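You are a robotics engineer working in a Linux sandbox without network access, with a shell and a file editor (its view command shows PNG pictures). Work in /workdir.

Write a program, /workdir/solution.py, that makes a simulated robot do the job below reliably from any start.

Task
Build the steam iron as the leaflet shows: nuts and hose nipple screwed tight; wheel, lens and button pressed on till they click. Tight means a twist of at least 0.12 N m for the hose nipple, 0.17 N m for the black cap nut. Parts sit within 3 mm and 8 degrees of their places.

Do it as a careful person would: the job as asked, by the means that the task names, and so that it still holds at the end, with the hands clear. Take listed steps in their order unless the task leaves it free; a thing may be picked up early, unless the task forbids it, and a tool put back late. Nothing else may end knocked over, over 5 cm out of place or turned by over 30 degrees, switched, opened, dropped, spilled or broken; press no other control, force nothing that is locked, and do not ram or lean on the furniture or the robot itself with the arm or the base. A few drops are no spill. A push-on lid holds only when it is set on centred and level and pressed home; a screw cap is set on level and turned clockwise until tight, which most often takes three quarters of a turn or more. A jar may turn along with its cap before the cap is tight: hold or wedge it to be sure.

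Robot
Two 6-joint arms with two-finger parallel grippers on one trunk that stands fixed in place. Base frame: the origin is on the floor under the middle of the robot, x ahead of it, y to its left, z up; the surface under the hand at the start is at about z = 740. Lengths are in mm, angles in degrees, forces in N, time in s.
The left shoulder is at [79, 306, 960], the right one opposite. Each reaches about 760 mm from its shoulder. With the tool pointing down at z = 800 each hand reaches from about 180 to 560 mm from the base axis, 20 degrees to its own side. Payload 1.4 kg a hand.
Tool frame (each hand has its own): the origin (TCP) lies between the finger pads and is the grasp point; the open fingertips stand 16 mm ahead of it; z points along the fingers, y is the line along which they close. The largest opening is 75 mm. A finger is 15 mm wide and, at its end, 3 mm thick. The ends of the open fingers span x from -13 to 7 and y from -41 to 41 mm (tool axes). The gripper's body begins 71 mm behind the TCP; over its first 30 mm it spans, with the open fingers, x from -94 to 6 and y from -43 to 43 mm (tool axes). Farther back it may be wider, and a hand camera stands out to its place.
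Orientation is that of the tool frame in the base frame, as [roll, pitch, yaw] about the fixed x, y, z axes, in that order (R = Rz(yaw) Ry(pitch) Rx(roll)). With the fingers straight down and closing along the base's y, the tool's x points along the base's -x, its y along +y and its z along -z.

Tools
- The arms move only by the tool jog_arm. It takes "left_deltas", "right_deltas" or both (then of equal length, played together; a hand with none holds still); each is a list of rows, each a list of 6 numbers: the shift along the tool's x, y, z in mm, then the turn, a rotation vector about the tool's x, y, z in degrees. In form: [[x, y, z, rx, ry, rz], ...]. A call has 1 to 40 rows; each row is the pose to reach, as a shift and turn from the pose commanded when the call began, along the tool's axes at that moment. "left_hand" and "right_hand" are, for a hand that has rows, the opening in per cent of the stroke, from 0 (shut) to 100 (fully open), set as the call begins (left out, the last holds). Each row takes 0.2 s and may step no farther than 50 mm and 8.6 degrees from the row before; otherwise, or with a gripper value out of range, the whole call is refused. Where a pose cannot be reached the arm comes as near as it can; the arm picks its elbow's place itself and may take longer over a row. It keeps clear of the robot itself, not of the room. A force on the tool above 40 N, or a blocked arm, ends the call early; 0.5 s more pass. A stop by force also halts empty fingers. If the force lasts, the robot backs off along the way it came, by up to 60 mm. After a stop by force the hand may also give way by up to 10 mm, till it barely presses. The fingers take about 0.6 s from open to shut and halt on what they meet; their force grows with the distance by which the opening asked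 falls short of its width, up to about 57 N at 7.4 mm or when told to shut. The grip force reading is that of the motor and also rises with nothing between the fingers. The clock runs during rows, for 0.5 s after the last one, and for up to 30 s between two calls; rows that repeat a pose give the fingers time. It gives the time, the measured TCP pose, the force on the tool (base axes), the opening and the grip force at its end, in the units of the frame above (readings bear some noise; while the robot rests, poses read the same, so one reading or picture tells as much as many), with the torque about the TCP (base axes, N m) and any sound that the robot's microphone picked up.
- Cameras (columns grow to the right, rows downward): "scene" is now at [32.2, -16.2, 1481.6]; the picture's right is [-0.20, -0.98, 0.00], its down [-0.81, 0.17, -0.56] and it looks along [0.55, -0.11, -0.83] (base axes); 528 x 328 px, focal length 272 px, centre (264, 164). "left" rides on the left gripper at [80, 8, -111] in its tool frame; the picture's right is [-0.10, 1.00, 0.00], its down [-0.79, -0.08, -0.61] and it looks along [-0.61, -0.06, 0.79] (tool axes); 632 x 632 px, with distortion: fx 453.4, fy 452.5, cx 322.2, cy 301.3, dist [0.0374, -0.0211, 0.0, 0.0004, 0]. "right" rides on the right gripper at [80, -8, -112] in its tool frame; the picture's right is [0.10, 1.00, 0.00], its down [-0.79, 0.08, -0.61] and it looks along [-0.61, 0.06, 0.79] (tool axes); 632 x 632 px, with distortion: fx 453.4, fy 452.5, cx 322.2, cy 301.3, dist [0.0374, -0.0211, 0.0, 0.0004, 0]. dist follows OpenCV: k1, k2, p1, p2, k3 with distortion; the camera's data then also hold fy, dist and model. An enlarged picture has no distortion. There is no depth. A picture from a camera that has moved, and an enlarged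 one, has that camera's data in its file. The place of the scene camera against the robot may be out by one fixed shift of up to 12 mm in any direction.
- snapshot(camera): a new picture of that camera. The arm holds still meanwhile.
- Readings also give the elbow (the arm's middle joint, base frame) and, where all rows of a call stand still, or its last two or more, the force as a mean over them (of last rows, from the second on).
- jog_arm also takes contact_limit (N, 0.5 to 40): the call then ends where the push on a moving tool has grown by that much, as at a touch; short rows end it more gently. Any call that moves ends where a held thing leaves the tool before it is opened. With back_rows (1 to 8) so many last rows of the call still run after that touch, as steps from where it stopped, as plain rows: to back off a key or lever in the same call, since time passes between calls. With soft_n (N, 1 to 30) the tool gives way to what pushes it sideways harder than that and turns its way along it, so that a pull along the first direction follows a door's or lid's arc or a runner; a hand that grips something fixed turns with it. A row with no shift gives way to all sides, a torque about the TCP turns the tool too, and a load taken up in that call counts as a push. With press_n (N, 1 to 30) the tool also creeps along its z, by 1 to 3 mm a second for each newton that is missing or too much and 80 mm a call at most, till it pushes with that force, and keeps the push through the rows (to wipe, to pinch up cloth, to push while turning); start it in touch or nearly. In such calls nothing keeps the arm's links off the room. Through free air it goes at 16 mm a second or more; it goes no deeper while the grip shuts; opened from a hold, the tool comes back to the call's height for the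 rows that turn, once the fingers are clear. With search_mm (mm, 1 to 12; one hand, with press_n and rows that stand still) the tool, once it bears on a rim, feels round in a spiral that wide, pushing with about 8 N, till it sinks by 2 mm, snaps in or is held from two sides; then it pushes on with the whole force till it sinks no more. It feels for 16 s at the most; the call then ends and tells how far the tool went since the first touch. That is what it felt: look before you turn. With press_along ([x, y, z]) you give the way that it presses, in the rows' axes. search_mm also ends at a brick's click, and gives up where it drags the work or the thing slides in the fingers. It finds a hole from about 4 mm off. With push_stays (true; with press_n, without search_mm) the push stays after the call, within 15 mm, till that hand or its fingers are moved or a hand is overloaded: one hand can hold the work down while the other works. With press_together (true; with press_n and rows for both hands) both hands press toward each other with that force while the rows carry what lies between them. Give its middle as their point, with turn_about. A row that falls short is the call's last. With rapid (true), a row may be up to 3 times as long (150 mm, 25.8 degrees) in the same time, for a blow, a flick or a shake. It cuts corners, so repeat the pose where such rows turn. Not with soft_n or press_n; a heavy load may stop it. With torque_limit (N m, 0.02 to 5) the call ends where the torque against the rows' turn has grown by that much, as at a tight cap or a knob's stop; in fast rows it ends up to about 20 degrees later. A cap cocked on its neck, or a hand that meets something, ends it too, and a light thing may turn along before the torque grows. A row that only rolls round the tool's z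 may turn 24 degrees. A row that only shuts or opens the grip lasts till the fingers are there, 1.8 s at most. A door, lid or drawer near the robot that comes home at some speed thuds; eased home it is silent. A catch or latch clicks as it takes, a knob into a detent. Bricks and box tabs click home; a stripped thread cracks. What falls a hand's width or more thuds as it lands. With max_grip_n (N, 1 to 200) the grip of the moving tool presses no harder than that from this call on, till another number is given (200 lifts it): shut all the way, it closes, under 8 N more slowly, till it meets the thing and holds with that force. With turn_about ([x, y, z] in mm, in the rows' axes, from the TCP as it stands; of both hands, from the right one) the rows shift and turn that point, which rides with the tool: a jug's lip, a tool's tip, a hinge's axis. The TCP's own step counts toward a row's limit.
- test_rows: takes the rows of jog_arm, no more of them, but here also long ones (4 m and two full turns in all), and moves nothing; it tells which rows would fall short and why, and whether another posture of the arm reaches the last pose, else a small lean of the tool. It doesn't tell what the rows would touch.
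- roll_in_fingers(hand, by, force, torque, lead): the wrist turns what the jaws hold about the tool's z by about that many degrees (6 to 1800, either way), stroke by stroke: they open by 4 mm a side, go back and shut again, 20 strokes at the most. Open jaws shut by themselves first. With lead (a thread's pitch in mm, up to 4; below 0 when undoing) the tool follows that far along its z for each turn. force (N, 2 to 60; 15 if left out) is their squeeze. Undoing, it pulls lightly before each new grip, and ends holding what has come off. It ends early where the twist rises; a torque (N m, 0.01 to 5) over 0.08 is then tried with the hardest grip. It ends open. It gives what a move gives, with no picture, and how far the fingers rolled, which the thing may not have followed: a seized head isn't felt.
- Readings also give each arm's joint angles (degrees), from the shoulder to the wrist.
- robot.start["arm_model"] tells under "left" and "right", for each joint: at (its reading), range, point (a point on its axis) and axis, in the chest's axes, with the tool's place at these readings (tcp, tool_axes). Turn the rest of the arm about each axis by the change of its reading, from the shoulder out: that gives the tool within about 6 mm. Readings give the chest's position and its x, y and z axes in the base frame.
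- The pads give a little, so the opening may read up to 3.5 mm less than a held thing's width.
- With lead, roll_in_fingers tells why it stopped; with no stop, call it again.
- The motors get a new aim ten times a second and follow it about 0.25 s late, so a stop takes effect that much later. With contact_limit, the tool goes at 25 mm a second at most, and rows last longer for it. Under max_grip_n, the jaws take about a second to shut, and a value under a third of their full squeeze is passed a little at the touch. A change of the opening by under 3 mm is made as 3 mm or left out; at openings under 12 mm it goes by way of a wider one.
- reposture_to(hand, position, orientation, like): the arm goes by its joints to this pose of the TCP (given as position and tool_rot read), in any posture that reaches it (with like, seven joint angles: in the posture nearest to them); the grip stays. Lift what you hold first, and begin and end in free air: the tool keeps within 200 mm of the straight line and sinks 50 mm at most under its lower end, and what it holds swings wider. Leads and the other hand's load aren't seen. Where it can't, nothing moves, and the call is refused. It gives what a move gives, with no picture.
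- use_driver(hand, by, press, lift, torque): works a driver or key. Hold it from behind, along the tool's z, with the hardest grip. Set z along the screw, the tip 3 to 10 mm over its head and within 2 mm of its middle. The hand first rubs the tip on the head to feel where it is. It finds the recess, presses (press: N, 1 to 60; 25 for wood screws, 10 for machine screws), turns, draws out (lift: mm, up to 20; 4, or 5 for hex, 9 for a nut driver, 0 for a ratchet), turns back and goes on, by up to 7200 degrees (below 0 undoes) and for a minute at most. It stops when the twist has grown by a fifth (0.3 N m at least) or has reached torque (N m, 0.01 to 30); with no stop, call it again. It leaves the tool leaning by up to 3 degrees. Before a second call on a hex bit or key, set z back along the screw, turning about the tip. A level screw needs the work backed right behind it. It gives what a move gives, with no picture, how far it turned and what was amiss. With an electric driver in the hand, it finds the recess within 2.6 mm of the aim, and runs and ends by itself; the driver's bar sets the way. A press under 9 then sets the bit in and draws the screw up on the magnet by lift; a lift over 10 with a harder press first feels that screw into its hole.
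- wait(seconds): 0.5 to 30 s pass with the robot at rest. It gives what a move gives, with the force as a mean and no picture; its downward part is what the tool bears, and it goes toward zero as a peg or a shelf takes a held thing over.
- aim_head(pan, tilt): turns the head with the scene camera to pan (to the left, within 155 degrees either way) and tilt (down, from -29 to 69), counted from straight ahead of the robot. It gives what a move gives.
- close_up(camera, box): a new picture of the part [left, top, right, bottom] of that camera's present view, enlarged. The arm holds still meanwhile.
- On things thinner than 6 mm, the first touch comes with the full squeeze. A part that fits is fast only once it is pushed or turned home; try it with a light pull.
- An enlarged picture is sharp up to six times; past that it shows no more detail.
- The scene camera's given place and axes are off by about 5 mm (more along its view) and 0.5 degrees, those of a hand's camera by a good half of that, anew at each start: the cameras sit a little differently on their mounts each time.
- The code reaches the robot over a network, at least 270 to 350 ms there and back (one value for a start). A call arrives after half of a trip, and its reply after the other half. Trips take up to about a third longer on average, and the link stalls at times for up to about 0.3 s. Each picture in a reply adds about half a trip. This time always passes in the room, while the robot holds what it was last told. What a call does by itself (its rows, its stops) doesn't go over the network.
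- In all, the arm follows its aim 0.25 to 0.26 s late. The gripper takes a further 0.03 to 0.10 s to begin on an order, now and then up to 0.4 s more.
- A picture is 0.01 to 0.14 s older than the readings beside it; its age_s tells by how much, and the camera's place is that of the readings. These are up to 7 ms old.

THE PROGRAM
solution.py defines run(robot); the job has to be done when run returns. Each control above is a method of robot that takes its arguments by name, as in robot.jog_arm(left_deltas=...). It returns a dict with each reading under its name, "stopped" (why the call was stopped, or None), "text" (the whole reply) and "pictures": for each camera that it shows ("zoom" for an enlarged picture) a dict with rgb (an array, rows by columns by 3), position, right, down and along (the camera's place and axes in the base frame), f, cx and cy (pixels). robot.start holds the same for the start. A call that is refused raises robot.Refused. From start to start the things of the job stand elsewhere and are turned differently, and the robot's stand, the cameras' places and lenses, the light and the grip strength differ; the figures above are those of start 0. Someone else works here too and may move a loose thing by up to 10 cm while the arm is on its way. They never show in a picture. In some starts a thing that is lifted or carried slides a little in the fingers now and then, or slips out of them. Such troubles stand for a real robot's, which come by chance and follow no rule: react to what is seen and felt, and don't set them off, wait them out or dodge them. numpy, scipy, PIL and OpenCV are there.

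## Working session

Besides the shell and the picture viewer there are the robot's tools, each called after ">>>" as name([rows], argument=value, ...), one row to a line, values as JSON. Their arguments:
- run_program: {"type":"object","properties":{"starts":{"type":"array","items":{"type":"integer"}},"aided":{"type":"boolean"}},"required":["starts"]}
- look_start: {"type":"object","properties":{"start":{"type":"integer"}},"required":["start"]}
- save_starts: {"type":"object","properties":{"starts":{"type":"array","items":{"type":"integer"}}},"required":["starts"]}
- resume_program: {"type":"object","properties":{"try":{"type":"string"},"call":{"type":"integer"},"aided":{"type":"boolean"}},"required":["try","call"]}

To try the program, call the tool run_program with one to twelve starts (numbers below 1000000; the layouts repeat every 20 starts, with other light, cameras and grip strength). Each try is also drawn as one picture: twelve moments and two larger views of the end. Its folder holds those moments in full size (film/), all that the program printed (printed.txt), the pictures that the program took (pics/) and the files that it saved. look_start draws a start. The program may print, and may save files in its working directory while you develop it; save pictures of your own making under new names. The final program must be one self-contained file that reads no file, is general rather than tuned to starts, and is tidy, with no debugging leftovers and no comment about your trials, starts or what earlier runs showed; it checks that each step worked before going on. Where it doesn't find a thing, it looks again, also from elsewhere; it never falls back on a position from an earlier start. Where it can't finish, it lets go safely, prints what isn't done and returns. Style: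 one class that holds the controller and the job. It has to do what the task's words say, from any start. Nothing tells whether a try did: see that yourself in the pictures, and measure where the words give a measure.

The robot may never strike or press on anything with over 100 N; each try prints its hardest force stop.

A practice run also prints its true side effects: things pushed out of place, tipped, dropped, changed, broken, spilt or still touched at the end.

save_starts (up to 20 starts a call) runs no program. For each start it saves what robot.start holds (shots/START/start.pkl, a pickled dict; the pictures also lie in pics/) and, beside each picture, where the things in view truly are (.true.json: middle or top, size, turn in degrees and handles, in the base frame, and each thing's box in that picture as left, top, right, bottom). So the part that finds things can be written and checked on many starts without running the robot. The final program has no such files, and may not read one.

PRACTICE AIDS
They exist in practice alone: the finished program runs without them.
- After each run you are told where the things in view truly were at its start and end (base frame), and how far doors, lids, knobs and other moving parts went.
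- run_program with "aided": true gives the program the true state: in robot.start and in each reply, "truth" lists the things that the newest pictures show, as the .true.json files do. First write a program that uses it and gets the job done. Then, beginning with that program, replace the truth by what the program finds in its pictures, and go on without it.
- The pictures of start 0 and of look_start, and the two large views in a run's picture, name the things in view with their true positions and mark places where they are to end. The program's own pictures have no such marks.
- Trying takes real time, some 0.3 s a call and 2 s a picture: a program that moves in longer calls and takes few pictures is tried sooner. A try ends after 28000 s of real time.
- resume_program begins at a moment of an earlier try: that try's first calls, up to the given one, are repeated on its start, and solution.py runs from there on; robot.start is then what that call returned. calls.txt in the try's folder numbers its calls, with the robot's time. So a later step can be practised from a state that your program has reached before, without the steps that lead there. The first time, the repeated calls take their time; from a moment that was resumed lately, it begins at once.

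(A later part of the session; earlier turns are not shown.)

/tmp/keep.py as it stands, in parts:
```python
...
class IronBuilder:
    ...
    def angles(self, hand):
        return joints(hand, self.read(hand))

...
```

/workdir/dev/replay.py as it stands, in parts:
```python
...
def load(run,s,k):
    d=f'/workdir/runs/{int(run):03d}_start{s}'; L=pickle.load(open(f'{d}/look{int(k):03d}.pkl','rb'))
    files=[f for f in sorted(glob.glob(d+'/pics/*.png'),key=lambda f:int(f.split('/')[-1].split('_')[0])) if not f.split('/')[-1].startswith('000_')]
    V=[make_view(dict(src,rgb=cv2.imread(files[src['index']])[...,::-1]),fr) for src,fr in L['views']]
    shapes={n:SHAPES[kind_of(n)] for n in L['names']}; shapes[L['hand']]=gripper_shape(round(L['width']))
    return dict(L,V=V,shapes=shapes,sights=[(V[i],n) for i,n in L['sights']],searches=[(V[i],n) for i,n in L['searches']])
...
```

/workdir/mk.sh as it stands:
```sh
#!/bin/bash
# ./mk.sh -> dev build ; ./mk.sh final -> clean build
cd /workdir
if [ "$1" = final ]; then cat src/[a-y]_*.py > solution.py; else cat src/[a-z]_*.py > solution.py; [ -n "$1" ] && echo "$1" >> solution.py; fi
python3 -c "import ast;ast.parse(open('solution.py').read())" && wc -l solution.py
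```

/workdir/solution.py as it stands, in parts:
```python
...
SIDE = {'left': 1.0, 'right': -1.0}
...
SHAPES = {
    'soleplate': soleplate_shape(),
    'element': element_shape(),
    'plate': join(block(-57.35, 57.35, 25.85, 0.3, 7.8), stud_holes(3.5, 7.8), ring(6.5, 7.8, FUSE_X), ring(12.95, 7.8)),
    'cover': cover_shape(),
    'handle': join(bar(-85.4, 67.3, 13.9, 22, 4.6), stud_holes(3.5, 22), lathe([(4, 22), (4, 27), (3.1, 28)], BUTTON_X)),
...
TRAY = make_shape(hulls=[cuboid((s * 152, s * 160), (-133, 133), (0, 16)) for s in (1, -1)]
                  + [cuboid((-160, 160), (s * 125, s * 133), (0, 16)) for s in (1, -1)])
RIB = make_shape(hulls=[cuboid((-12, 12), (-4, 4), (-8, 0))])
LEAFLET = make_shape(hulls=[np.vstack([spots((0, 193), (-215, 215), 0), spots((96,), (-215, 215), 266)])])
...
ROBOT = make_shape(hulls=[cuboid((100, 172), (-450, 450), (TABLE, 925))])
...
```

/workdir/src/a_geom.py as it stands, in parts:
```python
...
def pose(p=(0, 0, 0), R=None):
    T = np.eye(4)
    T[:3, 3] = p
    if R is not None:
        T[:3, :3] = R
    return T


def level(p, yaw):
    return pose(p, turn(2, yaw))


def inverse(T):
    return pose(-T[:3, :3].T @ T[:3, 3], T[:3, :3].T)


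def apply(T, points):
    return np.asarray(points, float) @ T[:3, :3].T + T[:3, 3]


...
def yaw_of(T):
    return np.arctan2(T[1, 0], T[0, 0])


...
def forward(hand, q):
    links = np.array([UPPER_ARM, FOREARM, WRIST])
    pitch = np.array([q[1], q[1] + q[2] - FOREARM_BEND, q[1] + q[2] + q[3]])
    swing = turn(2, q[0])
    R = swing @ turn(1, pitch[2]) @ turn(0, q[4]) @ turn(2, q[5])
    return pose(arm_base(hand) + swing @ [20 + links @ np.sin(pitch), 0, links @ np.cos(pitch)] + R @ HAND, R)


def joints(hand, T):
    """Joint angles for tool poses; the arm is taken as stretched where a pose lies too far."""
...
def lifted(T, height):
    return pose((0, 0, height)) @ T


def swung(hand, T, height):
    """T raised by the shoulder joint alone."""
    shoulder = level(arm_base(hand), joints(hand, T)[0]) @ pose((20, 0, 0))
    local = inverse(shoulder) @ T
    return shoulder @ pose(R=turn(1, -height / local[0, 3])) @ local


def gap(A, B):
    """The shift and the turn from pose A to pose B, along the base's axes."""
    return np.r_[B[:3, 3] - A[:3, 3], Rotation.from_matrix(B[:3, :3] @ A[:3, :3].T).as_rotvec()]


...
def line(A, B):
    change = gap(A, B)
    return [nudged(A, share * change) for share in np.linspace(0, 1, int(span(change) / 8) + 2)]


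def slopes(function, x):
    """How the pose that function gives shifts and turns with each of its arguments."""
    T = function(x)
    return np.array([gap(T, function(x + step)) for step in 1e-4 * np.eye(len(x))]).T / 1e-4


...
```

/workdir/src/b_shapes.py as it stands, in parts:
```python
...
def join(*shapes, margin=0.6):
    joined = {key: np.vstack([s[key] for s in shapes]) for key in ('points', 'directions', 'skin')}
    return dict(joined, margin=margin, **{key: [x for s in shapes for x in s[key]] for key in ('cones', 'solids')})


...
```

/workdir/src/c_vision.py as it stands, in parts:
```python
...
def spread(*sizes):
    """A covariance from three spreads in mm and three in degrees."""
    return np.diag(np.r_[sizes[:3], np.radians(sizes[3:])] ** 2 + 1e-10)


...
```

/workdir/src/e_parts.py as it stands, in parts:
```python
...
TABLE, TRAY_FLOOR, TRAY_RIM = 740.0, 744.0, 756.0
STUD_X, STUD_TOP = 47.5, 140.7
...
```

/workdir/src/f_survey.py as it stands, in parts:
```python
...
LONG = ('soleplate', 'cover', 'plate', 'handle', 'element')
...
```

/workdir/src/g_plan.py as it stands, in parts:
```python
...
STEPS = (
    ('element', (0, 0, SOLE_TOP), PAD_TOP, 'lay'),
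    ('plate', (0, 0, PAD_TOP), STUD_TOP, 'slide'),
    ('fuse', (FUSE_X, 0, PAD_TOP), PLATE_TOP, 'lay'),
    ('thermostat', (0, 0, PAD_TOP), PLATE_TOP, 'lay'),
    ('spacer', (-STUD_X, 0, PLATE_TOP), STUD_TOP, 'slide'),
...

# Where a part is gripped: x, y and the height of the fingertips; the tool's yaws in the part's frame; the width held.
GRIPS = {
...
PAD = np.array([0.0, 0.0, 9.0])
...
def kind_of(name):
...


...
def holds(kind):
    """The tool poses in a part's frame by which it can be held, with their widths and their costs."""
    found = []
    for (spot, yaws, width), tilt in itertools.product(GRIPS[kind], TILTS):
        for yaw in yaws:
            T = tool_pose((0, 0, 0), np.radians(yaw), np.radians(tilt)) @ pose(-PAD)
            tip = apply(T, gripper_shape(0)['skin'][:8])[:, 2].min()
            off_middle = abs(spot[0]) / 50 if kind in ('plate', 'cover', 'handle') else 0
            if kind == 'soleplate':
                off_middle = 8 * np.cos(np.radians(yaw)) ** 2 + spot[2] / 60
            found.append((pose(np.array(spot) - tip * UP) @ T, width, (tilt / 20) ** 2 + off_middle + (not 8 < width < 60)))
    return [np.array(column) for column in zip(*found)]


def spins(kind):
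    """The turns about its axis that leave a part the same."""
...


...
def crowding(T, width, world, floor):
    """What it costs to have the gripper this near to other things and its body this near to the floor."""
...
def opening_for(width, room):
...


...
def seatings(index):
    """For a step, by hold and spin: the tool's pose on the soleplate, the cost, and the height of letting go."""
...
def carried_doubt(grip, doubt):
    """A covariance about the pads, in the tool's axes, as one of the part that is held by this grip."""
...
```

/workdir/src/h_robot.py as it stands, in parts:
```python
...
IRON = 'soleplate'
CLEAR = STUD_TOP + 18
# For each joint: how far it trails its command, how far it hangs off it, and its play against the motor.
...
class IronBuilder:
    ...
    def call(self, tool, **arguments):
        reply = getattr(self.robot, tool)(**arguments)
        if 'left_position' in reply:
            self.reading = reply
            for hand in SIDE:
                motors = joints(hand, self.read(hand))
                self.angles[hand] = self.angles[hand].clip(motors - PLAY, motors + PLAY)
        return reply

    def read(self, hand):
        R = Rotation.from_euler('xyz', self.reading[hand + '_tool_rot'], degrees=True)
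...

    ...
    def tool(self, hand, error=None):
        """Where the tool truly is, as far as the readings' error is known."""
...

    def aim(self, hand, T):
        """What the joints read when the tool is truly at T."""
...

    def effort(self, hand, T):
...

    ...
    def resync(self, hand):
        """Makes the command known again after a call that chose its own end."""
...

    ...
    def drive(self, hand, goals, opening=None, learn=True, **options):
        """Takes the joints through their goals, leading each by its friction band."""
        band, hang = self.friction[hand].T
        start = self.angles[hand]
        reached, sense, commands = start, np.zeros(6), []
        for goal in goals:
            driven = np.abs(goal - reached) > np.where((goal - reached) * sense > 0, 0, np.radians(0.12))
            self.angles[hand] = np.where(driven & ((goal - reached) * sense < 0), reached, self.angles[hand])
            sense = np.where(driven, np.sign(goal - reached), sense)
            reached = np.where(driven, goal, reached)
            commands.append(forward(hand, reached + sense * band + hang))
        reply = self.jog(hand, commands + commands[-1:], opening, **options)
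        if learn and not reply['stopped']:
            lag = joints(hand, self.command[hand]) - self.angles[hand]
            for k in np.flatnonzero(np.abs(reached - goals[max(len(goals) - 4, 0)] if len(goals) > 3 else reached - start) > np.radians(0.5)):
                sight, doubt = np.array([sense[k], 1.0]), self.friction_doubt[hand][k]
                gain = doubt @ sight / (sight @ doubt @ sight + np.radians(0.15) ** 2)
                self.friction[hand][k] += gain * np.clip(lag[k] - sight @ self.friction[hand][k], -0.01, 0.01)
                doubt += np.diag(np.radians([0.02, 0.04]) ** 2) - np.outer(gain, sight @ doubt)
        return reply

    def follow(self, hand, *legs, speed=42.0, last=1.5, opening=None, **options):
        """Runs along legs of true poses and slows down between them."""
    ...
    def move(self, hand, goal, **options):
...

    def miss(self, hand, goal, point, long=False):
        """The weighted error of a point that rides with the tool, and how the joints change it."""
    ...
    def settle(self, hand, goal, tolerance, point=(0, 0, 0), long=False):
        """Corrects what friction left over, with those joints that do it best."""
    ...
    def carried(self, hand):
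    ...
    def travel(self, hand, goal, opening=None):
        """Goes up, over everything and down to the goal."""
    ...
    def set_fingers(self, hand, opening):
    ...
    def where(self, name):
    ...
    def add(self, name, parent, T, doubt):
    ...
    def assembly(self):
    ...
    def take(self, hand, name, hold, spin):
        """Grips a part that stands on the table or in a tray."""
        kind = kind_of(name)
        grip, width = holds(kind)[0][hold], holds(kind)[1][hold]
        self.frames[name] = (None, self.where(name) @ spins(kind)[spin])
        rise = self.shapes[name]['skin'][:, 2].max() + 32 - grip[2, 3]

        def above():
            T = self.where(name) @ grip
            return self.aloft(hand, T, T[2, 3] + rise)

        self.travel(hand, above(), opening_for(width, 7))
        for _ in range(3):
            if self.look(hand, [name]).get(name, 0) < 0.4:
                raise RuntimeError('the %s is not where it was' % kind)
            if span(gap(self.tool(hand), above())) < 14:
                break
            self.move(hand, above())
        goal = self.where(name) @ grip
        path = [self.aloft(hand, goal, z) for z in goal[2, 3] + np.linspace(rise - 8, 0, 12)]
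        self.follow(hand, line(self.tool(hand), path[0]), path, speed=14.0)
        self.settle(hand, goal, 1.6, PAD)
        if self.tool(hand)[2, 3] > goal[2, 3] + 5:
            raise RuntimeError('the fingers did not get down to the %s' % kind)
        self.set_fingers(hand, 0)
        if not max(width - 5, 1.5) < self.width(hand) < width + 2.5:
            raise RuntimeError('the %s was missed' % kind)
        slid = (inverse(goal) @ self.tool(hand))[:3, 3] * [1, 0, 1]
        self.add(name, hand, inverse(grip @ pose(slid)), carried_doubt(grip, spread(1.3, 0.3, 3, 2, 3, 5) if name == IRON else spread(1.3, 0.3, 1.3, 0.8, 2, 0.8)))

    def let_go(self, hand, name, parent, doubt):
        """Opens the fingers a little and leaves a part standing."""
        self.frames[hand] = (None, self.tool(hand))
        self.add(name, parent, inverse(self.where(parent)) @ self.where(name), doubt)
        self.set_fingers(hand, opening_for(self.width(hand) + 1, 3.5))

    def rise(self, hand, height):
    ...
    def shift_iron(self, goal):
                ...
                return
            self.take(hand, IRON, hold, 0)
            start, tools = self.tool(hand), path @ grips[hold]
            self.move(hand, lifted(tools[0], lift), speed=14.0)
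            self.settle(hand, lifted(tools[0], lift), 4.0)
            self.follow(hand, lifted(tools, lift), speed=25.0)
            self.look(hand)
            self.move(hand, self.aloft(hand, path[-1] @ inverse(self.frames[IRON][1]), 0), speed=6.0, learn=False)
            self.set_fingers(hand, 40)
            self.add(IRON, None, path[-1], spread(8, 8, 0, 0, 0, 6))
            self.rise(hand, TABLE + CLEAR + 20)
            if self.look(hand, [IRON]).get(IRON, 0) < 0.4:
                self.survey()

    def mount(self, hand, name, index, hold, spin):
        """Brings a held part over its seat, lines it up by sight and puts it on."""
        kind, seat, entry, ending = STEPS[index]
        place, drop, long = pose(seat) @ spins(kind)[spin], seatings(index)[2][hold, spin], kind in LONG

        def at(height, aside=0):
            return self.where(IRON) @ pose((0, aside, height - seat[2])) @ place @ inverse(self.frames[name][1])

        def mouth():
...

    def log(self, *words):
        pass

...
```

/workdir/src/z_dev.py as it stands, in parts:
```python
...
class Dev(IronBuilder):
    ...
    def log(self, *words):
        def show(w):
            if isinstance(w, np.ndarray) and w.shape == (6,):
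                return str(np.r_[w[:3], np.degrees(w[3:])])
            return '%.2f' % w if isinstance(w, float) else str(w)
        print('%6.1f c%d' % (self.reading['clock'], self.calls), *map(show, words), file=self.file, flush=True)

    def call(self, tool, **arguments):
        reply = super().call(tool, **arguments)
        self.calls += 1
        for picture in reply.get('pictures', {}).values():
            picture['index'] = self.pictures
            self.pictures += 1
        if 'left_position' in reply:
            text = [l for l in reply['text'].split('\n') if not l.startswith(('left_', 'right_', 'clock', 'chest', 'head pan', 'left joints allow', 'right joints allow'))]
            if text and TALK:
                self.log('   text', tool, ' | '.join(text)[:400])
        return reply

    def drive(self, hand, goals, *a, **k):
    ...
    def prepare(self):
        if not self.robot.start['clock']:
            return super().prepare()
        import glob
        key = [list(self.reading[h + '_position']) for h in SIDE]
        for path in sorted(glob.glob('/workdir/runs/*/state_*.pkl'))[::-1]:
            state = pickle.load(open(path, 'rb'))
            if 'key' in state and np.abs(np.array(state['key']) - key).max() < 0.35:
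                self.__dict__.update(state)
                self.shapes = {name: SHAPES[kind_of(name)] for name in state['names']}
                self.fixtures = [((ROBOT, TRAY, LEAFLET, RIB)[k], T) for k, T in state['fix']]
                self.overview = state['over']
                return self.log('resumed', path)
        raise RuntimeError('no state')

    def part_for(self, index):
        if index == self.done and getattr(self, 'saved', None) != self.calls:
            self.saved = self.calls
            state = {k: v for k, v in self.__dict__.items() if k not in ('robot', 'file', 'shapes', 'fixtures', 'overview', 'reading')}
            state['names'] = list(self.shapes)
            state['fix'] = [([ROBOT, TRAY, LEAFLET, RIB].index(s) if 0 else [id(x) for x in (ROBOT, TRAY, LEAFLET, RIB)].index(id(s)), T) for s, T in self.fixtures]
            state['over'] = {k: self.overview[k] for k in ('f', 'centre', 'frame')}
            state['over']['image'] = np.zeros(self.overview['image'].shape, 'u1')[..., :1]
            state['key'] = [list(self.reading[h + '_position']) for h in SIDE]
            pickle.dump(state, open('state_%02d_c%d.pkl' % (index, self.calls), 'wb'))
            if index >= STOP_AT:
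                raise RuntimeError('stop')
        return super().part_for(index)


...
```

```bash
cd /workdir && python3 - <<'E'
def rep(a,b):
    global s
    assert s.count(a)>=1,a
    s=s.replace(a,b)
p='src/g_plan.py'; s=open(p).read()
rep("""# Where a part is gripped""","""# The parts whose seat moves with another part than the soleplate.
GUIDES = {'fuse': 'plate', 'thermostat': 'plate', 'wheel': 'thermostat', 'lens': 'cover', 'nipple': 'cover', 'button': 'handle'}

# Where a part is gripped""")
rep("(not 8 < width < 60)","(width < 8) + 5 * (width > 60)")
open(p,'w').write(s)

p='src/h_robot.py'; s=open(p).read()
rep("CLEAR = STUD_TOP + 18","CLEAR = STUD_TOP + 22")
rep("""                gain = doubt @ sight / (sight @ doubt @ sight + np.radians(0.15) ** 2)
                self.friction[hand][k] += gain * np.clip(lag[k] - sight @ self.friction[hand][k], -0.01, 0.01)
""","""                variance = sight @ doubt @ sight + np.radians(0.2) ** 2
                gain, bound = doubt @ sight / variance, 2 * np.sqrt(variance)
                self.friction[hand][k] += gain * np.clip(lag[k] - sight @ self.friction[hand][k], -bound, bound)
""")
rep("""        self.follow(hand, line(self.tool(hand), path[0]), path, speed=14.0)
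        self.settle(hand, goal, 1.6, PAD)
        if self.tool(hand)[2, 3] > goal[2, 3] + 5:
""","""        self.move(hand, path[0], speed=14.0)
        self.settle(hand, path[0], 2.5, PAD)
        self.follow(hand, path, speed=14.0)
        self.settle(hand, goal, 1.6, PAD)
        if self.tool(hand)[2, 3] > goal[2, 3] + 5:
""")
rep("""        slid = (inverse(goal)""","""        self.unladen = self.friction[hand].copy(), self.friction_doubt[hand].copy()
        self.friction_doubt[hand][1:5, 1, 1] += np.radians(0.7) ** 2 * (kind in LONG)
        slid = (inverse(goal)""")
rep("""        self.set_fingers(hand, opening_for(self.width(hand) + 1, 3.5))
""","""        self.release(hand, opening_for(self.width(hand) + 1, 3.5))

    def release(self, hand, opening):
        self.friction[hand], self.friction_doubt[hand] = (values.copy() for values in self.unladen)
        self.drive(hand, [self.angles[hand]])
        self.set_fingers(hand, opening)
""")
rep("""            self.set_fingers(hand, 40)
""","""            self.release(hand, 40)
""")
a=s.index("    def mount("); b=s.index("    def log(self")
s=s[:a]+'''    def seat(self, index):
        """A step's seat on the iron, shifted with the part that guides it."""
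        kind, seat, entry, _ = STEPS[index]
        for name in self.assembly():
            if kind_of(name) == GUIDES.get(kind):
                T = self.frames[name][1]
                return np.r_[apply(T, (*seat[:2], entry - T[2, 3]))[:2], seat[2]]
        return np.array(seat, float)

    def push(self, hand, force, **options):
        """Pushes straight down, and tells whether something snapped in."""
        reply = self.call('jog_arm', press_n=force, press_along=(-self.read(hand)[2, :3]).tolist(), **options,
                          **{hand + '_deltas': [[0] * 6] * 8})
        self.resync(hand)
        return 'snap' in reply['text'] or 'click' in reply['text']

    def mount(self, hand, name, index, hold, spin):
        """Brings a held part over its seat, lines it up by sight and puts it on."""
        kind, seat, entry, ending = STEPS[index]
        drop, long = seatings(index)[2][hold, spin], kind in LONG

        def at(height, aside=0):
            place = pose(self.seat(index) + (0, aside, height - seat[2])) @ spins(kind)[spin]
            return self.where(IRON) @ place @ inverse(self.frames[name][1])

        def mouth():
            return apply(self.frames[name][1], (0, 0, STUD_TOP - entry if kind == 'cover' else 0))

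        def look():
            return self.look(hand, [], apply(self.tool(hand), mouth()), 1.8 if long else 3.0)

        def sunk():
            return at(entry)[2, 3] - self.tool(hand)[2, 3]

        aside = {'cover': 95, 'handle': 45}.get(kind, 0)
        self.travel(hand, min(at(CLEAR, aside), at(CLEAR, -aside), key=lambda T: self.effort(hand, T)))
        seen = self.look(hand, [IRON, name])
        if min(seen.get(body, 0) for body in (IRON, name)) < 0.4:
            raise RuntimeError('the iron or the %s is not where it was' % kind)
        self.move(hand, at(CLEAR), speed=25.0)
        self.settle(hand, at(CLEAR), 2.5, mouth(), long)
        for attempt in range(4):
            self.move(hand, swung(hand, at(entry), 6), speed=14.0)
            for _ in range(5):
                self.settle(hand, swung(hand, at(entry), 6), 0.6, mouth(), long)
                look()
                off = np.linalg.norm(self.miss(hand, swung(hand, at(entry), 6), mouth(), long)[0])
                self.log('hover', kind, off)
                if off < 0.9:
                    break
            depth, start = max(entry - 12, seat[2] - 2), self.tool(hand)
            arc = [swung(hand, start, -down) for down in np.linspace(0, 2 - sunk(), 4)]
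            self.follow(hand, arc + line(arc[-1], at(depth)), speed=3.0, learn=False)
            self.log('entered', kind, sunk(), gap(at(depth), self.tool(hand)))
            if sunk() < 2.5:
                self.push(hand, 8, search_mm=5)
                self.log('searched', kind, sunk(), gap(at(depth), self.tool(hand)))
                self.move(hand, at(depth), speed=3.0, learn=False)
                self.log('entered', kind, sunk(), gap(at(depth), self.tool(hand)))
            if sunk() > 2.5:
                break
        else:
            raise RuntimeError('the %s did not go on' % kind)
        if ending == 'press':
            for force in (20, 29):
                snapped = self.push(hand, force)
                self.log('pressed', force, snapped, sunk(), gap(at(depth), self.tool(hand)))
                if snapped:
                    break
        elif ending == 'screw':
            self.screw(hand, name, index)
        else:
            self.move(hand, at(seat[2] + drop - 0.5), speed=5.0, learn=False, contact_limit=20)
        self.log('seated', kind, gap(at(seat[2] + drop), self.tool(hand)))
        place = pose(self.seat(index)) @ spins(kind)[spin]
        self.let_go(hand, name, IRON, spread(0.5, 0.5, 2, 0.3, 0.3, 0.6 * long))
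        self.frames[name] = (IRON, place)
        self.rise(hand, TABLE + CLEAR + 25)
        seen = self.look(hand, [IRON, name], self.where(name)[:3, 3], 1.8 if long else 3.0)
        self.log('check', kind, seen.get(name), gap(pose(seat) @ spins(kind)[spin], self.frames[name][1]))

    def screw(self, hand, name, index):
        kind, seat, entry, _ = STEPS[index]
        grip, width = holds(kind)[0][0], holds(kind)[1][0]
        world = self.world([name])
        for stroke in range(12):
            self.frames[hand] = (None, self.tool(hand))
            centre = np.r_[apply(self.where(IRON), self.seat(index))[:2], self.where(name)[2, 3]]
            yaws = yaw_of(self.tool(hand) @ inverse(grip)) + np.radians(np.arange(-200, 201, 5))
            tools = np.array([level(centre, yaw) @ grip for yaw in yaws])
            able = [self.effort(hand, T) + crowding(T, opening_for(width, 4), world, 0) < 3 for T in tools]
            low = high = 40
            while low > 0 and able[low - 1]:
                low -= 1
            while high < 80 and able[high + 1]:
                high += 1
            self.log('stroke', stroke, 'range', 5 * (low - 40), 5 * (high - 40), 'z', centre[2] - TABLE)
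            if low < 38:
                path = [lifted(T, -4) for T in tools[low:41][::-1]]
                reply = self.drive(hand, list(self.aim(hand, path)), learn=False, torque_limit=0.35)
                self.log('   turned', np.degrees(yaw_of(self.tool(hand) @ inverse(path[0]))), 'torque', reply[hand + '_ft_torque'], gap(path[-1], self.tool(hand)))
                self.truth()
                if reply['stopped']:
                    break
            self.let_go(hand, name, IRON, spread(0.5, 0.5, 2, 0.3, 0.3, 0))
            self.follow(hand, list(tools[low:high + 1]))
            self.look(hand)
            self.log('   part at', self.frames[name][1][:3, 3])
            goal = level(self.where(name)[:3, 3], yaws[high]) @ grip
            self.settle(hand, goal, 0.8, PAD)
            self.set_fingers(hand, 0)
            self.add(name, hand, inverse(grip), carried_doubt(grip, spread(1, 0.3, 1, 0.5, 0.5, 0)))

'''+s[b:]
open(p,'w').write(s)

p='src/z_dev.py'; s=open(p).read()
rep("""        self.calls += 1
""","""        self.calls += 1
        if reply.get('truth'):
            self.known = reply['truth']
""")
rep("""        print('%6.1f c%d' % (self.reading['clock'], self.calls), *map(show, words), file=self.file, flush=True)
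""","""        print('%6.1f c%d' % (self.reading['clock'], self.calls), *map(show, words), file=self.file, flush=True)
        if words[0] == 'check':
            self.truth()

    known = None

    def truth(self):
        things = self.known['things'] if isinstance(self.known, dict) else self.known or []
        for sole in [t for t in things if t['name'] == 'soleplate']:
            back = inverse(level(sole['centre'], np.radians(sole['yaw'])))
            words = ['%s %s z%s t%s y%s' % (t['name'].split()[-1], apply(back, t['centre'])[:2].round(1), [z - 740 for z in t['foot_top_z']], t.get('tilt'), t['yaw'])
                     for t in things if t is not sole and (np.abs(apply(back, t['centre'])[:2]) < (110, 55)).all()]
            self.log('   truth', sole['centre'], sole['yaw'], ' | '.join(words))
""")
rep("""        return reply

    def note(""","""        q, c = joints(hand, self.read(hand)), joints(hand, self.command[hand])
        J = slopes(lambda x: forward(hand, x), q)
        pickle.dump((hand, q, c - q, J.T @ np.r_[np.array(reply[hand + '_ft_force']) / 1000, reply[hand + '_ft_torque']], self.carried(hand)), open('lags.pkl', 'ab'))
        return reply

    def note(""")
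rep("                self.overview = state['over']\n","                self.overview = state['over']\n                self.known = None\n")
open(p,'w').write(s)
E
./mk.sh "STOP_AT=10"
```

```text
1668 solution.py
```

>>> resume_program(try="011_start1", call=225, aided=true)

```text
start 1: the program ran to its end; ended at 465 s after 0 calls; force stops 0; side effects: none; picture: runs/012_start1/film.png
truly, at the start (base frame, mm): soleplate middle [348.0, -3.0, 811.0], turned -11.0 degrees; heating element middle [459.0, 340.0, 755.0], turned -82.0 degrees; pressure plate middle [367.0, 338.0, 748.0], turned -82.0 degrees; thermostat middle [501.0, 235.0, 767.0], turned -69.0 degrees; thermal fuse middle [394.0, 224.0, 754.0], turned -82.0 degrees; steel cover middle [446.0, -254.0, 771.0], turned -84.0 degrees; cork handle middle [334.0, -241.0, 758.0], turned -84.0 degrees; white spacer middle [293.0, 376.0, 752.0], turned -82.0 degrees; handle post middle [248.0, -194.0, 766.0], turned -84.0 degrees; washer middle [249.0, -320.0, 753.0], turned -84.0 degrees; white spacer middle [238.0, 369.0, 752.0], turned -82.0 degrees; handle post middle [255.0, -254.0, 766.0], turned -84.0 degrees; washer middle [255.0, -372.0, 753.0], turned -84.0 degrees; black cap nut middle [245.0, 294.0, 753.0], turned 98.0 degrees; black cap nut middle [255.0, 220.0, 753.0], turned 98.0 degrees; thermostat wheel middle [326.0, 209.0, 751.0], turned 98.0 degrees
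truly, at the end (base frame, mm): soleplate middle [300.0, 19.0, 811.0], turned -105.0 degrees; heating element middle [296.0, 7.0, 765.0], turned -105.0 degrees; pressure plate middle [297.0, 7.0, 767.0], turned -105.0 degrees; thermostat middle [297.0, 7.0, 786.0], turned -65.0 degrees; thermal fuse middle [304.0, 32.0, 776.0], turned -172.0 degrees; steel cover middle [300.0, 17.0, 782.0], turned -105.0 degrees; cork handle middle [334.0, -241.0, 758.0], turned -84.0 degrees; handle post middle [248.0, -194.0, 766.0], turned -84.0 degrees; washer middle [249.0, -320.0, 753.0], turned -84.0 degrees; handle post middle [255.0, -254.0, 766.0], turned -84.0 degrees; washer middle [255.0, -372.0, 753.0], turned -84.0 degrees; black cap nut middle [245.0, 294.0, 753.0], turned 98.0 degrees; black cap nut middle [255.0, 220.0, 753.0], turned 98.0 degrees; thermostat wheel middle [326.0, 209.0, 751.0], turned 98.0 degrees; yellow lamp lens middle [307.0, 272.0, 750.0], turned 98.0 degrees; hose nipple middle [342.0, -362.0, 758.0], turned 96.0 degrees
FAILED at step 0 RuntimeError('no state')
```

```bash
cd /workdir; cat runs/012_start1/log.txt | tail -8 | cut -c1-200; sed -n 222,226p runs/011_start1/calls.txt; ls -la runs/011_start1/state_07_c225.pkl
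python3 - <<'E'
p='src/z_dev.py'; s=open(p).read()
a=s.index("        import glob"); b=s.index("    def part_for")
s=s[:a]+'''        import base64, zlib
        state = min((pickle.loads(zlib.decompress(base64.b64decode(x))) for x in STATES),
                    key=lambda state: np.abs(np.array(state['key']) - [self.reading[h + '_position'] for h in SIDE]).max())
        self.__dict__.update(state)
        self.shapes = {name: SHAPES[kind_of(name)] for name in state['names']}
        self.fixtures = [((ROBOT, TRAY, LEAFLET, RIB)[k], T) for k, T in state['fix']]
        self.overview, self.known = state['over'], None
        self.log('resumed', np.array(state['key']) - [self.reading[h + '_position'] for h in SIDE])

'''+s[b:]
open(p,'w').write(s)
E
cat > res.sh <<'E'
#!/bin/bash
# ./res.sh "python text" run:start:step ...   -> dev build with those states embedded
cd /workdir; ./mk.sh "$1"; shift
python3 - "$@" <<'P'
import sys,glob,base64,zlib
out=[]
for a in sys.argv[1:]:
    r,s,k=a.split(':')
    f=sorted(glob.glob(f'runs/{int(r):03d}_start{s}/state_{int(k):02d}_c*.pkl'),key=lambda f:int(f.split('_c')[-1][:-4]))[-1]; print(f)
    out.append(base64.b64encode(zlib.compress(open(f,'rb').read())).decode())
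open('solution.py','a').write('\nSTATES = %r\n'%out)
P
E
chmod +x res.sh; ./res.sh "STOP_AT=10" 11:1:7
```

```text
    ~~~~~~~~~^^
  File "solution.py", line 1508, in build
    self.prepare()
    ~~~~~~~~~~~~^^
  File "solution.py", line 1641, in prepare
    raise RuntimeError('no state')
RuntimeError: no state

222 463.5 s jog_arm
223 463.9 s snapshot
224 464.4 s close_up
225 464.9 s close_up
226 472.2 s jog_arm
-rw-r--r-- 1 agent agent 190865 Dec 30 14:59 runs/011_start1/state_07_c225.pkl
1664 solution.py
runs/011_start1/state_07_c225.pkl
```

>>> resume_program(try="011_start1", call=225, aided=true)

```text
start 1: the program ran to its end; ended at 954 s after 211 calls; force stops 0; side effects: none; picture: runs/013_start1/film.png
truly, at the start (base frame, mm): soleplate middle [348.0, -3.0, 811.0], turned -11.0 degrees; heating element middle [459.0, 340.0, 755.0], turned -82.0 degrees; pressure plate middle [367.0, 338.0, 748.0], turned -82.0 degrees; thermostat middle [501.0, 235.0, 767.0], turned -69.0 degrees; thermal fuse middle [394.0, 224.0, 754.0], turned -82.0 degrees; steel cover middle [446.0, -254.0, 771.0], turned -84.0 degrees; cork handle middle [334.0, -241.0, 758.0], turned -84.0 degrees; white spacer middle [293.0, 376.0, 752.0], turned -82.0 degrees; handle post middle [248.0, -194.0, 766.0], turned -84.0 degrees; washer middle [249.0, -320.0, 753.0], turned -84.0 degrees; white spacer middle [238.0, 369.0, 752.0], turned -82.0 degrees; handle post middle [255.0, -254.0, 766.0], turned -84.0 degrees; washer middle [255.0, -372.0, 753.0], turned -84.0 degrees; black cap nut middle [245.0, 294.0, 753.0], turned 98.0 degrees; black cap nut middle [255.0, 220.0, 753.0], turned 98.0 degrees; thermostat wheel middle [326.0, 209.0, 751.0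], turned 98.0 degrees
truly, at the end (base frame, mm): soleplate middle [300.0, 18.0, 811.0], turned -105.0 degrees; steel cover middle [300.0, 17.0, 782.0], turned -106.0 degrees; cork handle middle [334.0, -241.0, 758.0], turned -84.0 degrees; handle post middle [248.0, -194.0, 766.0], turned -84.0 degrees; washer middle [249.0, -320.0, 753.0], turned -84.0 degrees; handle post middle [255.0, -254.0, 766.0], turned -84.0 degrees; washer middle [255.0, -372.0, 753.0], turned -84.0 degrees; black cap nut middle [245.0, 294.0, 753.0], turned 98.0 degrees; black cap nut middle [255.0, 220.0, 753.0], turned 98.0 degrees; thermostat wheel middle [298.0, 6.0, 808.0], turned -41.0 degrees; yellow lamp lens middle [317.0, 73.0, 807.0], turned 84.0 degrees; hose nipple middle [312.0, -68.0, 814.0], turned 114.0 degrees; red steam button middle [300.0, 327.0, 750.0], turned 98.0 degrees; iron cover tray middle [362.0, -268.0, 748.0], turned -84.0 degrees; iron leaflet middle [674.0, 3.0, 873.0], turned -89.0 degrees; iron element tray middle [364.0, 295.0, 748.0], turned -82.0 degrees
FAILED at step 10 RuntimeError('stop')
```

```bash
cd /workdir; grep -v -e drive -e 'load moved' -e '  look' -e '^ *File' -e '^    [a-z^~]' runs/013_start1/log.txt | sed -e 's/cover \[[^|]*|//' | cut -c1-260 | head -90
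```

```text
 464.9 c225 resumed [[-0.1  0.   0. ]
 [ 0.1  0.  -0.4]]
 464.9 c225 way wheel 0 0.73 left 2 0 0
 502.9 c241 hover wheel 2.65
 508.0 c245 hover wheel 0.91
 521.0 c253 hover wheel 0.47
 526.0 c254 entered wheel -1.83 [ 1.49 -1.59 11.93  0.    0.14  0.28]
 543.1 c255    text jog_arm the left tool went since the first touch: [-0.5, -1.2, 0.1]
 544.2 c256 searched wheel -2.09 [-0.19 -3.64 12.19 -1.3  -2.76 -0.37]
 546.7 c257 entered wheel -1.88 [ 2.18 -3.63 11.98 -1.12 -0.52 -0.31]
 550.1 c262 hover wheel 1.25
 554.9 c266 hover wheel 0.59
 559.9 c267 entered wheel 4.00 [ 0.82  0.68  6.1   0.02 -0.27  0.03]
 562.4 c268    text jog_arm heard: snap
 563.7 c269 pressed 20 True 4.97 [ 0.75  0.42  5.13 -0.22 -0.36  0.24]
 563.7 c269 seated wheel [ 0.75  0.42  3.13 -0.22 -0.36  0.24]
 568.7 c275 check wheel 0.63 [ 0.41  1.2   2.78  0.72 -0.5  -0.  ]
 568.7 c275    truth [300.0, 18.0, 811.0] -105.00 thermostat [12.1  1.2] z[23.0, 68.0] t0 y-66.0 |  wheel [12.1  1.2] z[61.0, 75.0] t0 y-41.0
 568.7 c275 way lens 0 0.75 left 0 0 9
 606.3 c292 hover lens 1.41
 620.8 c301 hover lens 0.82
 626.1 c302 entered lens 4.25 [ 0.1  -0.58  3.85 -0.2   0.45 -0.12]
 628.6 c303    text jog_arm heard: snap
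 629.7 c304 pressed 20 True 5.93 [-0.22 -1.67  2.17 -1.6   1.05  0.52]
 629.7 c304 seated lens [-0.22 -1.67  0.17 -1.6   1.05  0.52]
 634.8 c310 check lens 0.64 [ 1.19  0.22  2.29 -0.04  0.15  0.  ]
 634.8 c310    truth [300.0, 18.0, 811.0] -105.00 thermostat [12.1  1.2] z[23.0, 68.0] t0 y-66.0 |  wheel [12.1  1.2] z[61.0, 75.0] t0 y-41.0 | lens [-57.3   1.2] z[60.0, 73.0] t0 y86.0
 634.8 c310 way nipple 0 0.04 right 0 0 5
 669.6 c325 hover nipple 0.47
 674.5 c326 entered nipple 4.68 [ 0.14  0.22  6.12  0.12 -0.1   0.54]
 674.5 c326 stroke 0 range -45 60 z 62.82
 677.6 c327    turned -44.34 torque [-0.1, 0.03, 0.1] [-0.67 -1.16  3.52  0.24 -0.38  0.66]
 677.6 c327    truth [300.0, 18.0, 811.0] -105.00  spacer [59.2 -0.7] z[31.0, 47.0] t0 y-117.0 | wheel [12.1  1.2] z[61.0, 75.0] t0 y-41.0 | lens [-58.5   1.9] z[60.0, 73.0] t0 y85.0 | nipple [79.7 34.8] z[64.0, 93.0] t0 y69.0
 685.7 c331    part at [67.87 34.76 63.76]
 698.3 c337 stroke 1 range -105 0 z 65.26
 703.8 c338    turned -104.38 torque [0.02, 0.07, 0.09] [ 0.18 -0.26  2.97 -0.01 -1.    0.62]
 703.8 c338    truth [300.0, 18.0, 811.0] -105.00  wheel [12.1  1.2] z[61.0, 75.0] t0 y-41.0 | lens [-57.3   1.2] z[60.0, 73.0] t0 y85.0 | nipple [79.7 34.8] z[63.0, 93.0] t1 y-35.0
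 712.3 c342    part at [68.25 35.36 63.43]
 720.9 c346 stroke 2 range -105 0 z 64.74
 726.5 c347    turned -104.64 torque [-0.04, 0.07, 0.06] [-0.33 -0.11  3.35  0.56 -0.34  0.35]
 726.5 c347    truth [300.0, 18.0, 811.0] -105.00  wheel [12.1  1.2] z[61.0, 75.0] t0 y-41.0 | lens [-58.2   1. ] z[60.0, 73.0] t0 y85.0 | nipple [79.7 34.8] z[63.0, 92.0] t0 y-140.0
 734.8 c351    part at [67.98 34.33 62.96]
 749.5 c358 stroke 3 range -105 0 z 64.29
 758.6 c359    turned -104.86 torque [-0.06, 0.08, 0.14] [-0.37  1.24  2.9   0.88 -0.41  0.14]
 758.6 c359    truth [300.0, 18.0, 811.0] -105.00  wheel [12.1  1.2] z[61.0, 75.0] t0 y-41.0 | lens [-58.5   1.9] z[60.0, 73.0] t0 y85.0 | nipple [79.  33.6] z[63.0, 92.0] t0 y116.0
 766.8 c363    part at [67.75 34.03 62.89]
 773.2 c366 stroke 4 range -105 0 z 64.45
 778.7 c367    turned -104.45 torque [0.0, 0.01, 0.1] [-0.63  0.83  3.17  0.2  -0.26  0.55]
 778.7 c367    truth [300.0, 18.0, 811.0] -105.00  wheel [12.1  1.2] z[61.0, 75.0] t0 y-41.0 | lens [-58.5   1.9] z[60.0, 73.0] t0 y84.0 | nipple [79.  33.6] z[62.0, 91.0] t0 y11.0
 787.5 c371    part at [67.49 33.47 62.26]
 794.0 c374 stroke 5 range -105 0 z 61.61
 802.3 c375    turned -104.85 torque [-0.08, 0.11, 0.1] [-0.27  0.27  3.64  0.42 -0.61  0.15]
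 802.3 c375    truth [300.0, 18.0, 811.0] -105.00  wheel [12.1  1.2] z[61.0, 75.0] t0 y-41.0 | lens [-58.5   1.9] z[61.0, 74.0] t0 y84.0 | nipple [80.  33.8] z[62.0, 91.0] t1 y-94.0
 810.9 c379    part at [67.87 33.68 61.78]
 815.3 c381 stroke 6 range -105 0 z 63.62
 822.0 c382    turned -104.88 torque [-0.04, 0.04, 0.12] [ 0.45 -0.33  3.37  0.4  -0.7   0.12]
 822.0 c382    truth [300.0, 18.0, 811.0] -105.00  wheel [12.1  1.2] z[61.0, 75.0] t0 y-41.0 | lens [-58.5   1.9] z[60.0, 73.0] t0 y84.0 | nipple [79.  33.6] z[62.0, 91.0] t0 y161.0
 830.8 c386    part at [67.61 33.79 61.49]
 837.2 c389 stroke 7 range -105 0 z 63.27
 842.8 c390    turned -104.25 torque [-0.04, 0.04, 0.09] [-0.33 -0.5   3.25  0.14 -0.7   0.74]
 842.8 c390    truth [300.0, 18.0, 811.0] -105.00  wheel [12.1  1.2] z[61.0, 75.0] t0 y-41.0 | lens [-57.5   2.2] z[60.0, 73.0] t1 y84.0 | nipple [80.  33.8] z[61.0, 91.0] t1 y58.0
 850.8 c394    part at [68.37 33.85 61.12]
 857.4 c397 stroke 8 range -105 0 z 61.42
 865.8 c398    turned -104.94 torque [-0.01, 0.06, 0.11] [ 0.07  0.34  3.31  0.44 -0.24  0.06]
 865.8 c398    truth [300.0, 18.0, 811.0] -105.00  wheel [12.1  1.2] z[61.0, 75.0] t0 y-41.0 | lens [-57.5   2.2] z[60.0, 73.0] t0 y84.0 | nipple [80.  33.8] z[61.0, 90.0] t0 y-48.0
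 874.2 c402    part at [68.35 33.42 60.56]
 881.2 c405 stroke 9 range -105 0 z 62.75
 889.1 c406    turned -104.66 torque [0.03, 0.04, 0.09] [ 0.19 -0.05  3.1   0.2  -0.62  0.34]
 889.1 c406    truth [300.0, 18.0, 811.0] -105.00  wheel [12.1  1.2] z[61.0, 75.0] t0 y-41.0 | lens [-57.5   2.2] z[60.0, 73.0] t0 y84.0 | nipple [80.  33.8] z[60.0, 90.0] t0 y-152.0
 897.2 c410    part at [68.75 33.6  60.45]
 903.6 c413 stroke 10 range -105 0 z 61.56
 909.2 c414    turned -103.28 torque [-0.01, -0.02, 0.24] [-0.24  1.14  3.25  0.34 -0.57  1.72]
 909.2 c414    truth [300.0, 18.0, 811.0] -105.00  wheel [12.1  1.2] z[61.0, 75.0] t0 y-41.0 | lens [-57.5   2.2] z[60.0, 73.0] t0 y84.0 | nipple [80.  33.8] z[60.0, 89.0] t0 y114.0
 917.2 c418    part at [68.59 33.29 60.2 ]
 923.8 c421 stroke 11 range -105 0 z 61.68
 929.3 c422    turned -103.30 torque [-0.07, -0.03, 0.24] [-0.11  1.68  3.52  0.75 -0.85  1.69]
 929.3 c422    truth [300.0, 18.0, 811.0] -105.00  wheel [12.1  1.2] z[61.0, 75.0] t0 y-41.0 | lens [-57.5   2.2] z[60.0, 73.0] t0 y84.0 | nipple [80.  33.8] z[60.0, 89.0] t0 y114.0
 937.8 c426    part at [68.54 33.51 59.85]
 946.5 c430 seated nipple [-0.43 -0.89  2.18 -0.33  0.74 60.19]
 951.9 c436 check nipple 0.63 [ 1.68 -1.32  0.43 -0.55 -0.3  -0.  ]
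 951.9 c436    truth [300.0, 18.0, 811.0] -105.00  wheel [12.1  1.2] z[61.0, 75.0] t0 y-41.0 | lens [-57.5   2.2] z[60.0, 73.0] t0 y84.0 | nipple [80.  33.8] z[60.0, 89.0] t0 y114.0
 951.9 c436 Traceback (most recent call last):
RuntimeError: stop
```

```bash
cd /workdir && python3 - <<'E'
import pickle,numpy as np
np.set_printoptions(precision=3,suppress=True,linewidth=200)
f=open('runs/013_start1/lags.pkl','rb'); D=[]
try:
    while 1: D.append(pickle.load(f))
except EOFError: pass
lag=np.degrees([d[2] for d in D]); tau=np.array([d[3] for d in D])
for k in range(6):
    co=np.linalg.lstsq(np.c_[lag[:,k],np.ones(len(D))],tau[:,k],rcond=None)[0]; print(k,'Nm/deg',co,(tau[:,k]-co[0]*lag[:,k]-co[1]).std().round(3))
print(np.c_[lag[:,5],tau[:,5]][np.abs(lag[:,5])>0.9][-24:].T)
E
cat > /tmp/exp.py <<'E'
def run(robot):
    job = Dev(robot); hand = 'right'
    job.resync(hand)
    T0 = job.tool(hand)
    def turnto(a, b, step, dz=0, **o):
        path = [T0 @ level((0, 0, dz), np.radians(x)) for x in np.linspace(a, b, int(abs(b - a) / step) + 1)]
        return job.drive(hand, list(job.aim(hand, path)), learn=False, **o)
    at = 0
    for step, limit, dz in ((5, .14, 2), (5, .2, 2), (8, .25, 2), (2.5, .14, 2), (5, .17, 2), (5, .3, -3), (5, .3, 8)):
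        job.drive(hand, [job.angles[hand]]); job.set_fingers(hand, 28)
        turnto(at, -90, 8, min(dz, 0))
        job.set_fingers(hand, 0)
        r = turnto(-90, 0, step, dz, torque_limit=limit)
        at = np.degrees(yaw_of(inverse(T0) @ job.tool(hand)))
        job.log('RESULT', step, limit, dz, 'at', at, 'torque', r[hand + '_ft_torque'], 'grip', r[hand + '_gripper_force'], r[hand + '_gripper_width'], 'lag', np.degrees(joints(hand, job.command[hand]) - joints(hand, job.read(hand))), r['stopped'])
        job.truth()
E
./mk.sh "$(cat /tmp/exp.py)"
```

```text
0 Nm/deg [-0.945  0.004] 0.255
1 Nm/deg [-0.133 -0.019] 0.888
2 Nm/deg [-1.792 -0.17 ] 1.032
3 Nm/deg [0.438 0.18 ] 1.02
4 Nm/deg [-0.147  0.033] 0.175
5 Nm/deg [-0.034  0.022] 0.148
[[-0.967  1.197 -1.041  1.288 -1.121  0.953 -0.988  1.193 -1.123 -0.982  0.946 -0.981  1.462 -0.96   0.923  1.077 -1.022  2.375 -1.187  1.047  2.425 -0.944 -1.107 -1.151]
 [-0.011  0.188  0.001  0.302 -0.042  0.175  0.02   0.22   0.015  0.034  0.22  -0.026  0.228 -0.006  0.255  0.227 -0.018  0.095  0.047 -0.105  0.019  0.041  0.146  0.093]]
1679 solution.py
```

>>> resume_program(try="013_start1", call=422, aided=true)

```text
start 1: the program ran to its end; ended at 1009 s after 40 calls; force stops 0; side effects: press nipple is still touched; picture: runs/014_start1/film.png
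truly, at the start (base frame, mm): soleplate middle [348.0, -3.0, 811.0], turned -11.0 degrees; heating element middle [459.0, 340.0, 755.0], turned -82.0 degrees; pressure plate middle [367.0, 338.0, 748.0], turned -82.0 degrees; thermostat middle [501.0, 235.0, 767.0], turned -69.0 degrees; thermal fuse middle [394.0, 224.0, 754.0], turned -82.0 degrees; steel cover middle [446.0, -254.0, 771.0], turned -84.0 degrees; cork handle middle [334.0, -241.0, 758.0], turned -84.0 degrees; white spacer middle [293.0, 376.0, 752.0], turned -82.0 degrees; handle post middle [248.0, -194.0, 766.0], turned -84.0 degrees; washer middle [249.0, -320.0, 753.0], turned -84.0 degrees; white spacer middle [238.0, 369.0, 752.0], turned -82.0 degrees; handle post middle [255.0, -254.0, 766.0], turned -84.0 degrees; washer middle [255.0, -372.0, 753.0], turned -84.0 degrees; black cap nut middle [245.0, 294.0, 753.0], turned 98.0 degrees; black cap nut middle [255.0, 220.0, 753.0], turned 98.0 degrees; thermostat wheel middle [326.0, 209.0, 751.0], turned 98.0 degrees
truly, at the end (base frame, mm): soleplate middle [301.0, 18.0, 811.0], turned -104.0 degrees; steel cover middle [300.0, 17.0, 782.0], turned -104.0 degrees; cork handle middle [334.0, -241.0, 758.0], turned -84.0 degrees; handle post middle [248.0, -194.0, 766.0], turned -84.0 degrees; washer middle [249.0, -320.0, 753.0], turned -84.0 degrees; handle post middle [255.0, -254.0, 766.0], turned -84.0 degrees; washer middle [255.0, -372.0, 753.0], turned -84.0 degrees; black cap nut middle [245.0, 294.0, 753.0], turned 98.0 degrees; black cap nut middle [255.0, 220.0, 753.0], turned 98.0 degrees; thermostat wheel middle [298.0, 6.0, 808.0], turned -40.0 degrees; hose nipple middle [315.0, -67.0, 814.0], turned 116.0 degrees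; red steam button middle [300.0, 327.0, 750.0], turned 98.0 degrees; iron cover tray middle [362.0, -268.0, 748.0], turned -84.0 degrees; iron leaflet middle [674.0, 3.0, 873.0], turned -89.0 degrees; iron element tray middle [364.0, 295.0, 748.0], turned -82.0 degrees
```

```bash
cd /workdir && grep -e RESULT -e truth -e text runs/014_start1/log.txt | sed -e 's/cover \[.*| nipple/nipple/' | cut -c1-260
```

```text
 940.0 c6    text jog_arm stopped in row 4 (right hand): the torque grew by the amount asked; the commanded pose is now the measured one
 941.0 c7 RESULT 5 0.14 2 at -82.39 torque [-0.1, 0.02, -0.11] grip 56.40 19.20 lag [-0.06 -0.19 -0.22  5.58 -5.15  2.79] stopped in row 4 (right hand): the torque grew by the amount asked; the commanded pose is now the measured one
 941.0 c7    truth [300.0, 18.0, 811.0] -105.00 thermostat [12.1  1.2] z[23.0, 68.0] t0 y-66.0 | nipple [79.  33.6] z[60.0, 89.0] t1 y114.0
 951.6 c12 RESULT 5 0.20 2 at -1.69 torque [-0.03, 0.04, 0.32] grip 56.10 19.60 lag [  0.3   -1.39   1.01 -42.98 -46.41 128.68] None
 951.6 c12    truth [300.0, 19.0, 811.0] -105.00 thermostat [13.1  1.4] z[23.0, 68.0] t0 y-66.0 | nipple [79.  33.6] z[60.0, 89.0] t0 y114.0
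 961.4 c17    text jog_arm stopped in row 5 (right hand): the torque grew by the amount asked; the commanded pose is now the measured one
 962.5 c18 RESULT 8 0.25 2 at -79.21 torque [-0.13, 0.09, -0.14] grip 55.60 19.20 lag [-0.03 -0.22 -0.18  9.92  3.36  4.76] stopped in row 5 (right hand): the torque grew by the amount asked; the commanded pose is now the measured one
 962.5 c18    truth [300.0, 19.0, 811.0] -105.00 thermostat [13.1  1.4] z[23.0, 68.0] t0 y-66.0 | nipple [79.7 34.8] z[60.0, 89.0] t1 y115.0
 970.6 c23    text jog_arm stopped in row 5 (right hand): the torque grew by the amount asked; the commanded pose is now the measured one
 971.7 c24 RESULT 2.50 0.14 2 at -83.88 torque [0.02, -0.05, -0.01] grip 56.80 19.20 lag [-0.16 -0.17 -0.26  6.58  6.29 -2.67] stopped in row 5 (right hand): the torque grew by the amount asked; the commanded pose is now the measured one
 971.7 c24    truth [300.0, 19.0, 811.0] -105.00 thermostat [12.4  0.2] z[23.0, 68.0] t0 y-66.0 | nipple [79.  33.6] z[60.0, 89.0] t1 y114.0
 982.5 c29 RESULT 5 0.17 2 at -1.39 torque [-0.1, 0.08, 0.3] grip 56.20 19.60 lag [  0.46  -1.2    0.49 -12.48 -49.88 120.56] None
 982.5 c29    truth [300.0, 19.0, 811.0] -105.00 thermostat [12.4  0.2] z[23.0, 68.0] t0 y-66.0 | nipple [79.  33.6] z[60.0, 89.0] t0 y114.0
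 998.5 c34 RESULT 5 0.30 -3 at -1.60 torque [0.19, -0.01, 0.26] grip 56.10 10.40 lag [  0.09  -1.75   1.06  16.7   66.51 109.41] None
 998.5 c34    truth [301.0, 18.0, 811.0] -104.00 thermostat [12.4 -0. ] z[23.0, 68.0] t0 y-65.0 | nipple [81.3 33.7] z[60.0, 90.0] t1 y115.0
1008.1 c39    text jog_arm stopped in row 5 (right hand): the torque grew by the amount asked; the commanded pose is now the measured one
1009.2 c40 RESULT 5 0.30 8 at -79.44 torque [-0.18, 0.06, -0.15] grip 55.90 19.60 lag [-0.1  -0.13 -0.24  8.22  3.45 29.3 ] stopped in row 5 (right hand): the torque grew by the amount asked; the commanded pose is now the measured one
1009.2 c40    truth [301.0, 18.0, 811.0] -104.00 thermostat [12.4 -0. ] z[23.0, 68.0] t0 y-65.0 | nipple [79.1 34.1] z[60.0, 89.0] t1 y116.0
```

```bash
cd /workdir; for s in 1 8 14 9; do grep -B3 -e 'check fuse' -e 'check plate' runs/011_start$s/log.txt | grep '  look' | cut -c1-30 | tr '\n' ' '; echo; done; grep truth runs/013_start1/log.txt | head -2 | cut -c1-300; python3 - <<'E'
import pickle,cv2,numpy as np,glob,re
def idx(s,what):
    L=open(f'runs/011_start{s}/log.txt').read().split('\n')
    i=[k for k,l in enumerate(L) if what in l][0]
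    return int([re.search(r'look (\d+)',l).group(1) for l in L[:i] if '  look' in l][-1])
ims=[]
for s,w in ((1,'check plate'),(1,'check fuse'),(8,'check fuse'),(14,'check fuse')):
    d=pickle.load(open(f'runs/011_start{s}/look{idx(s,w):03d}.pkl','rb'))
    row=[]
    for v in d['views'][1:]:
        f=glob.glob(f'runs/011_start{s}/pics/{v[0]["index"]+1:03d}_*.png'); print(v[0]['index'],f)
        im=cv2.imread(f[0]); row.append(np.pad(im,((0,632-im.shape[0]),(0,632-im.shape[1]),(0,0))))
    ims.append(np.hstack(row))
cv2.imwrite('/tmp/a.png',cv2.resize(np.vstack([np.hstack(ims[:2]),np.hstack(ims[2:])]),None,fx=.7,fy=.7))
E
```

```text
 182.9 c91   look 14 0.9s left  252.4 c119   look 19 1.1s lef 
 250.8 c116   look 18 0.6s lef  309.7 c143   look 23 0.9s lef 
 227.5 c115   look 16 0.8s lef  278.6 c142   look 21 0.8s lef 
 281.6 c146   look 19 0.7s lef  408.2 c208   look 27 0.9s lef 
 568.7 c275    truth [300.0, 18.0, 811.0] -105.00 thermostat [12.1  1.2] z[23.0, 68.0] t0 y-66.0 | cover [1.7 1.5] z[14.0, 69.0] t0 y-105.0 | wheel [12.1  1.2] z[61.0, 75.0] t0 y-41.0
 634.8 c310    truth [300.0, 18.0, 811.0] -105.00 thermostat [12.1  1.2] z[23.0, 68.0] t0 y-66.0 | cover [1.7 1.5] z[14.0, 69.0] t0 y-105.0 | wheel [12.1  1.2] z[61.0, 75.0] t0 y-41.0 | lens [-57.3   1.2] z[60.0, 73.0] t0 y86.0
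37 []Traceback (most recent call last):
  File "<stdin>", line 12, in <module>
IndexError: list index out of range
```

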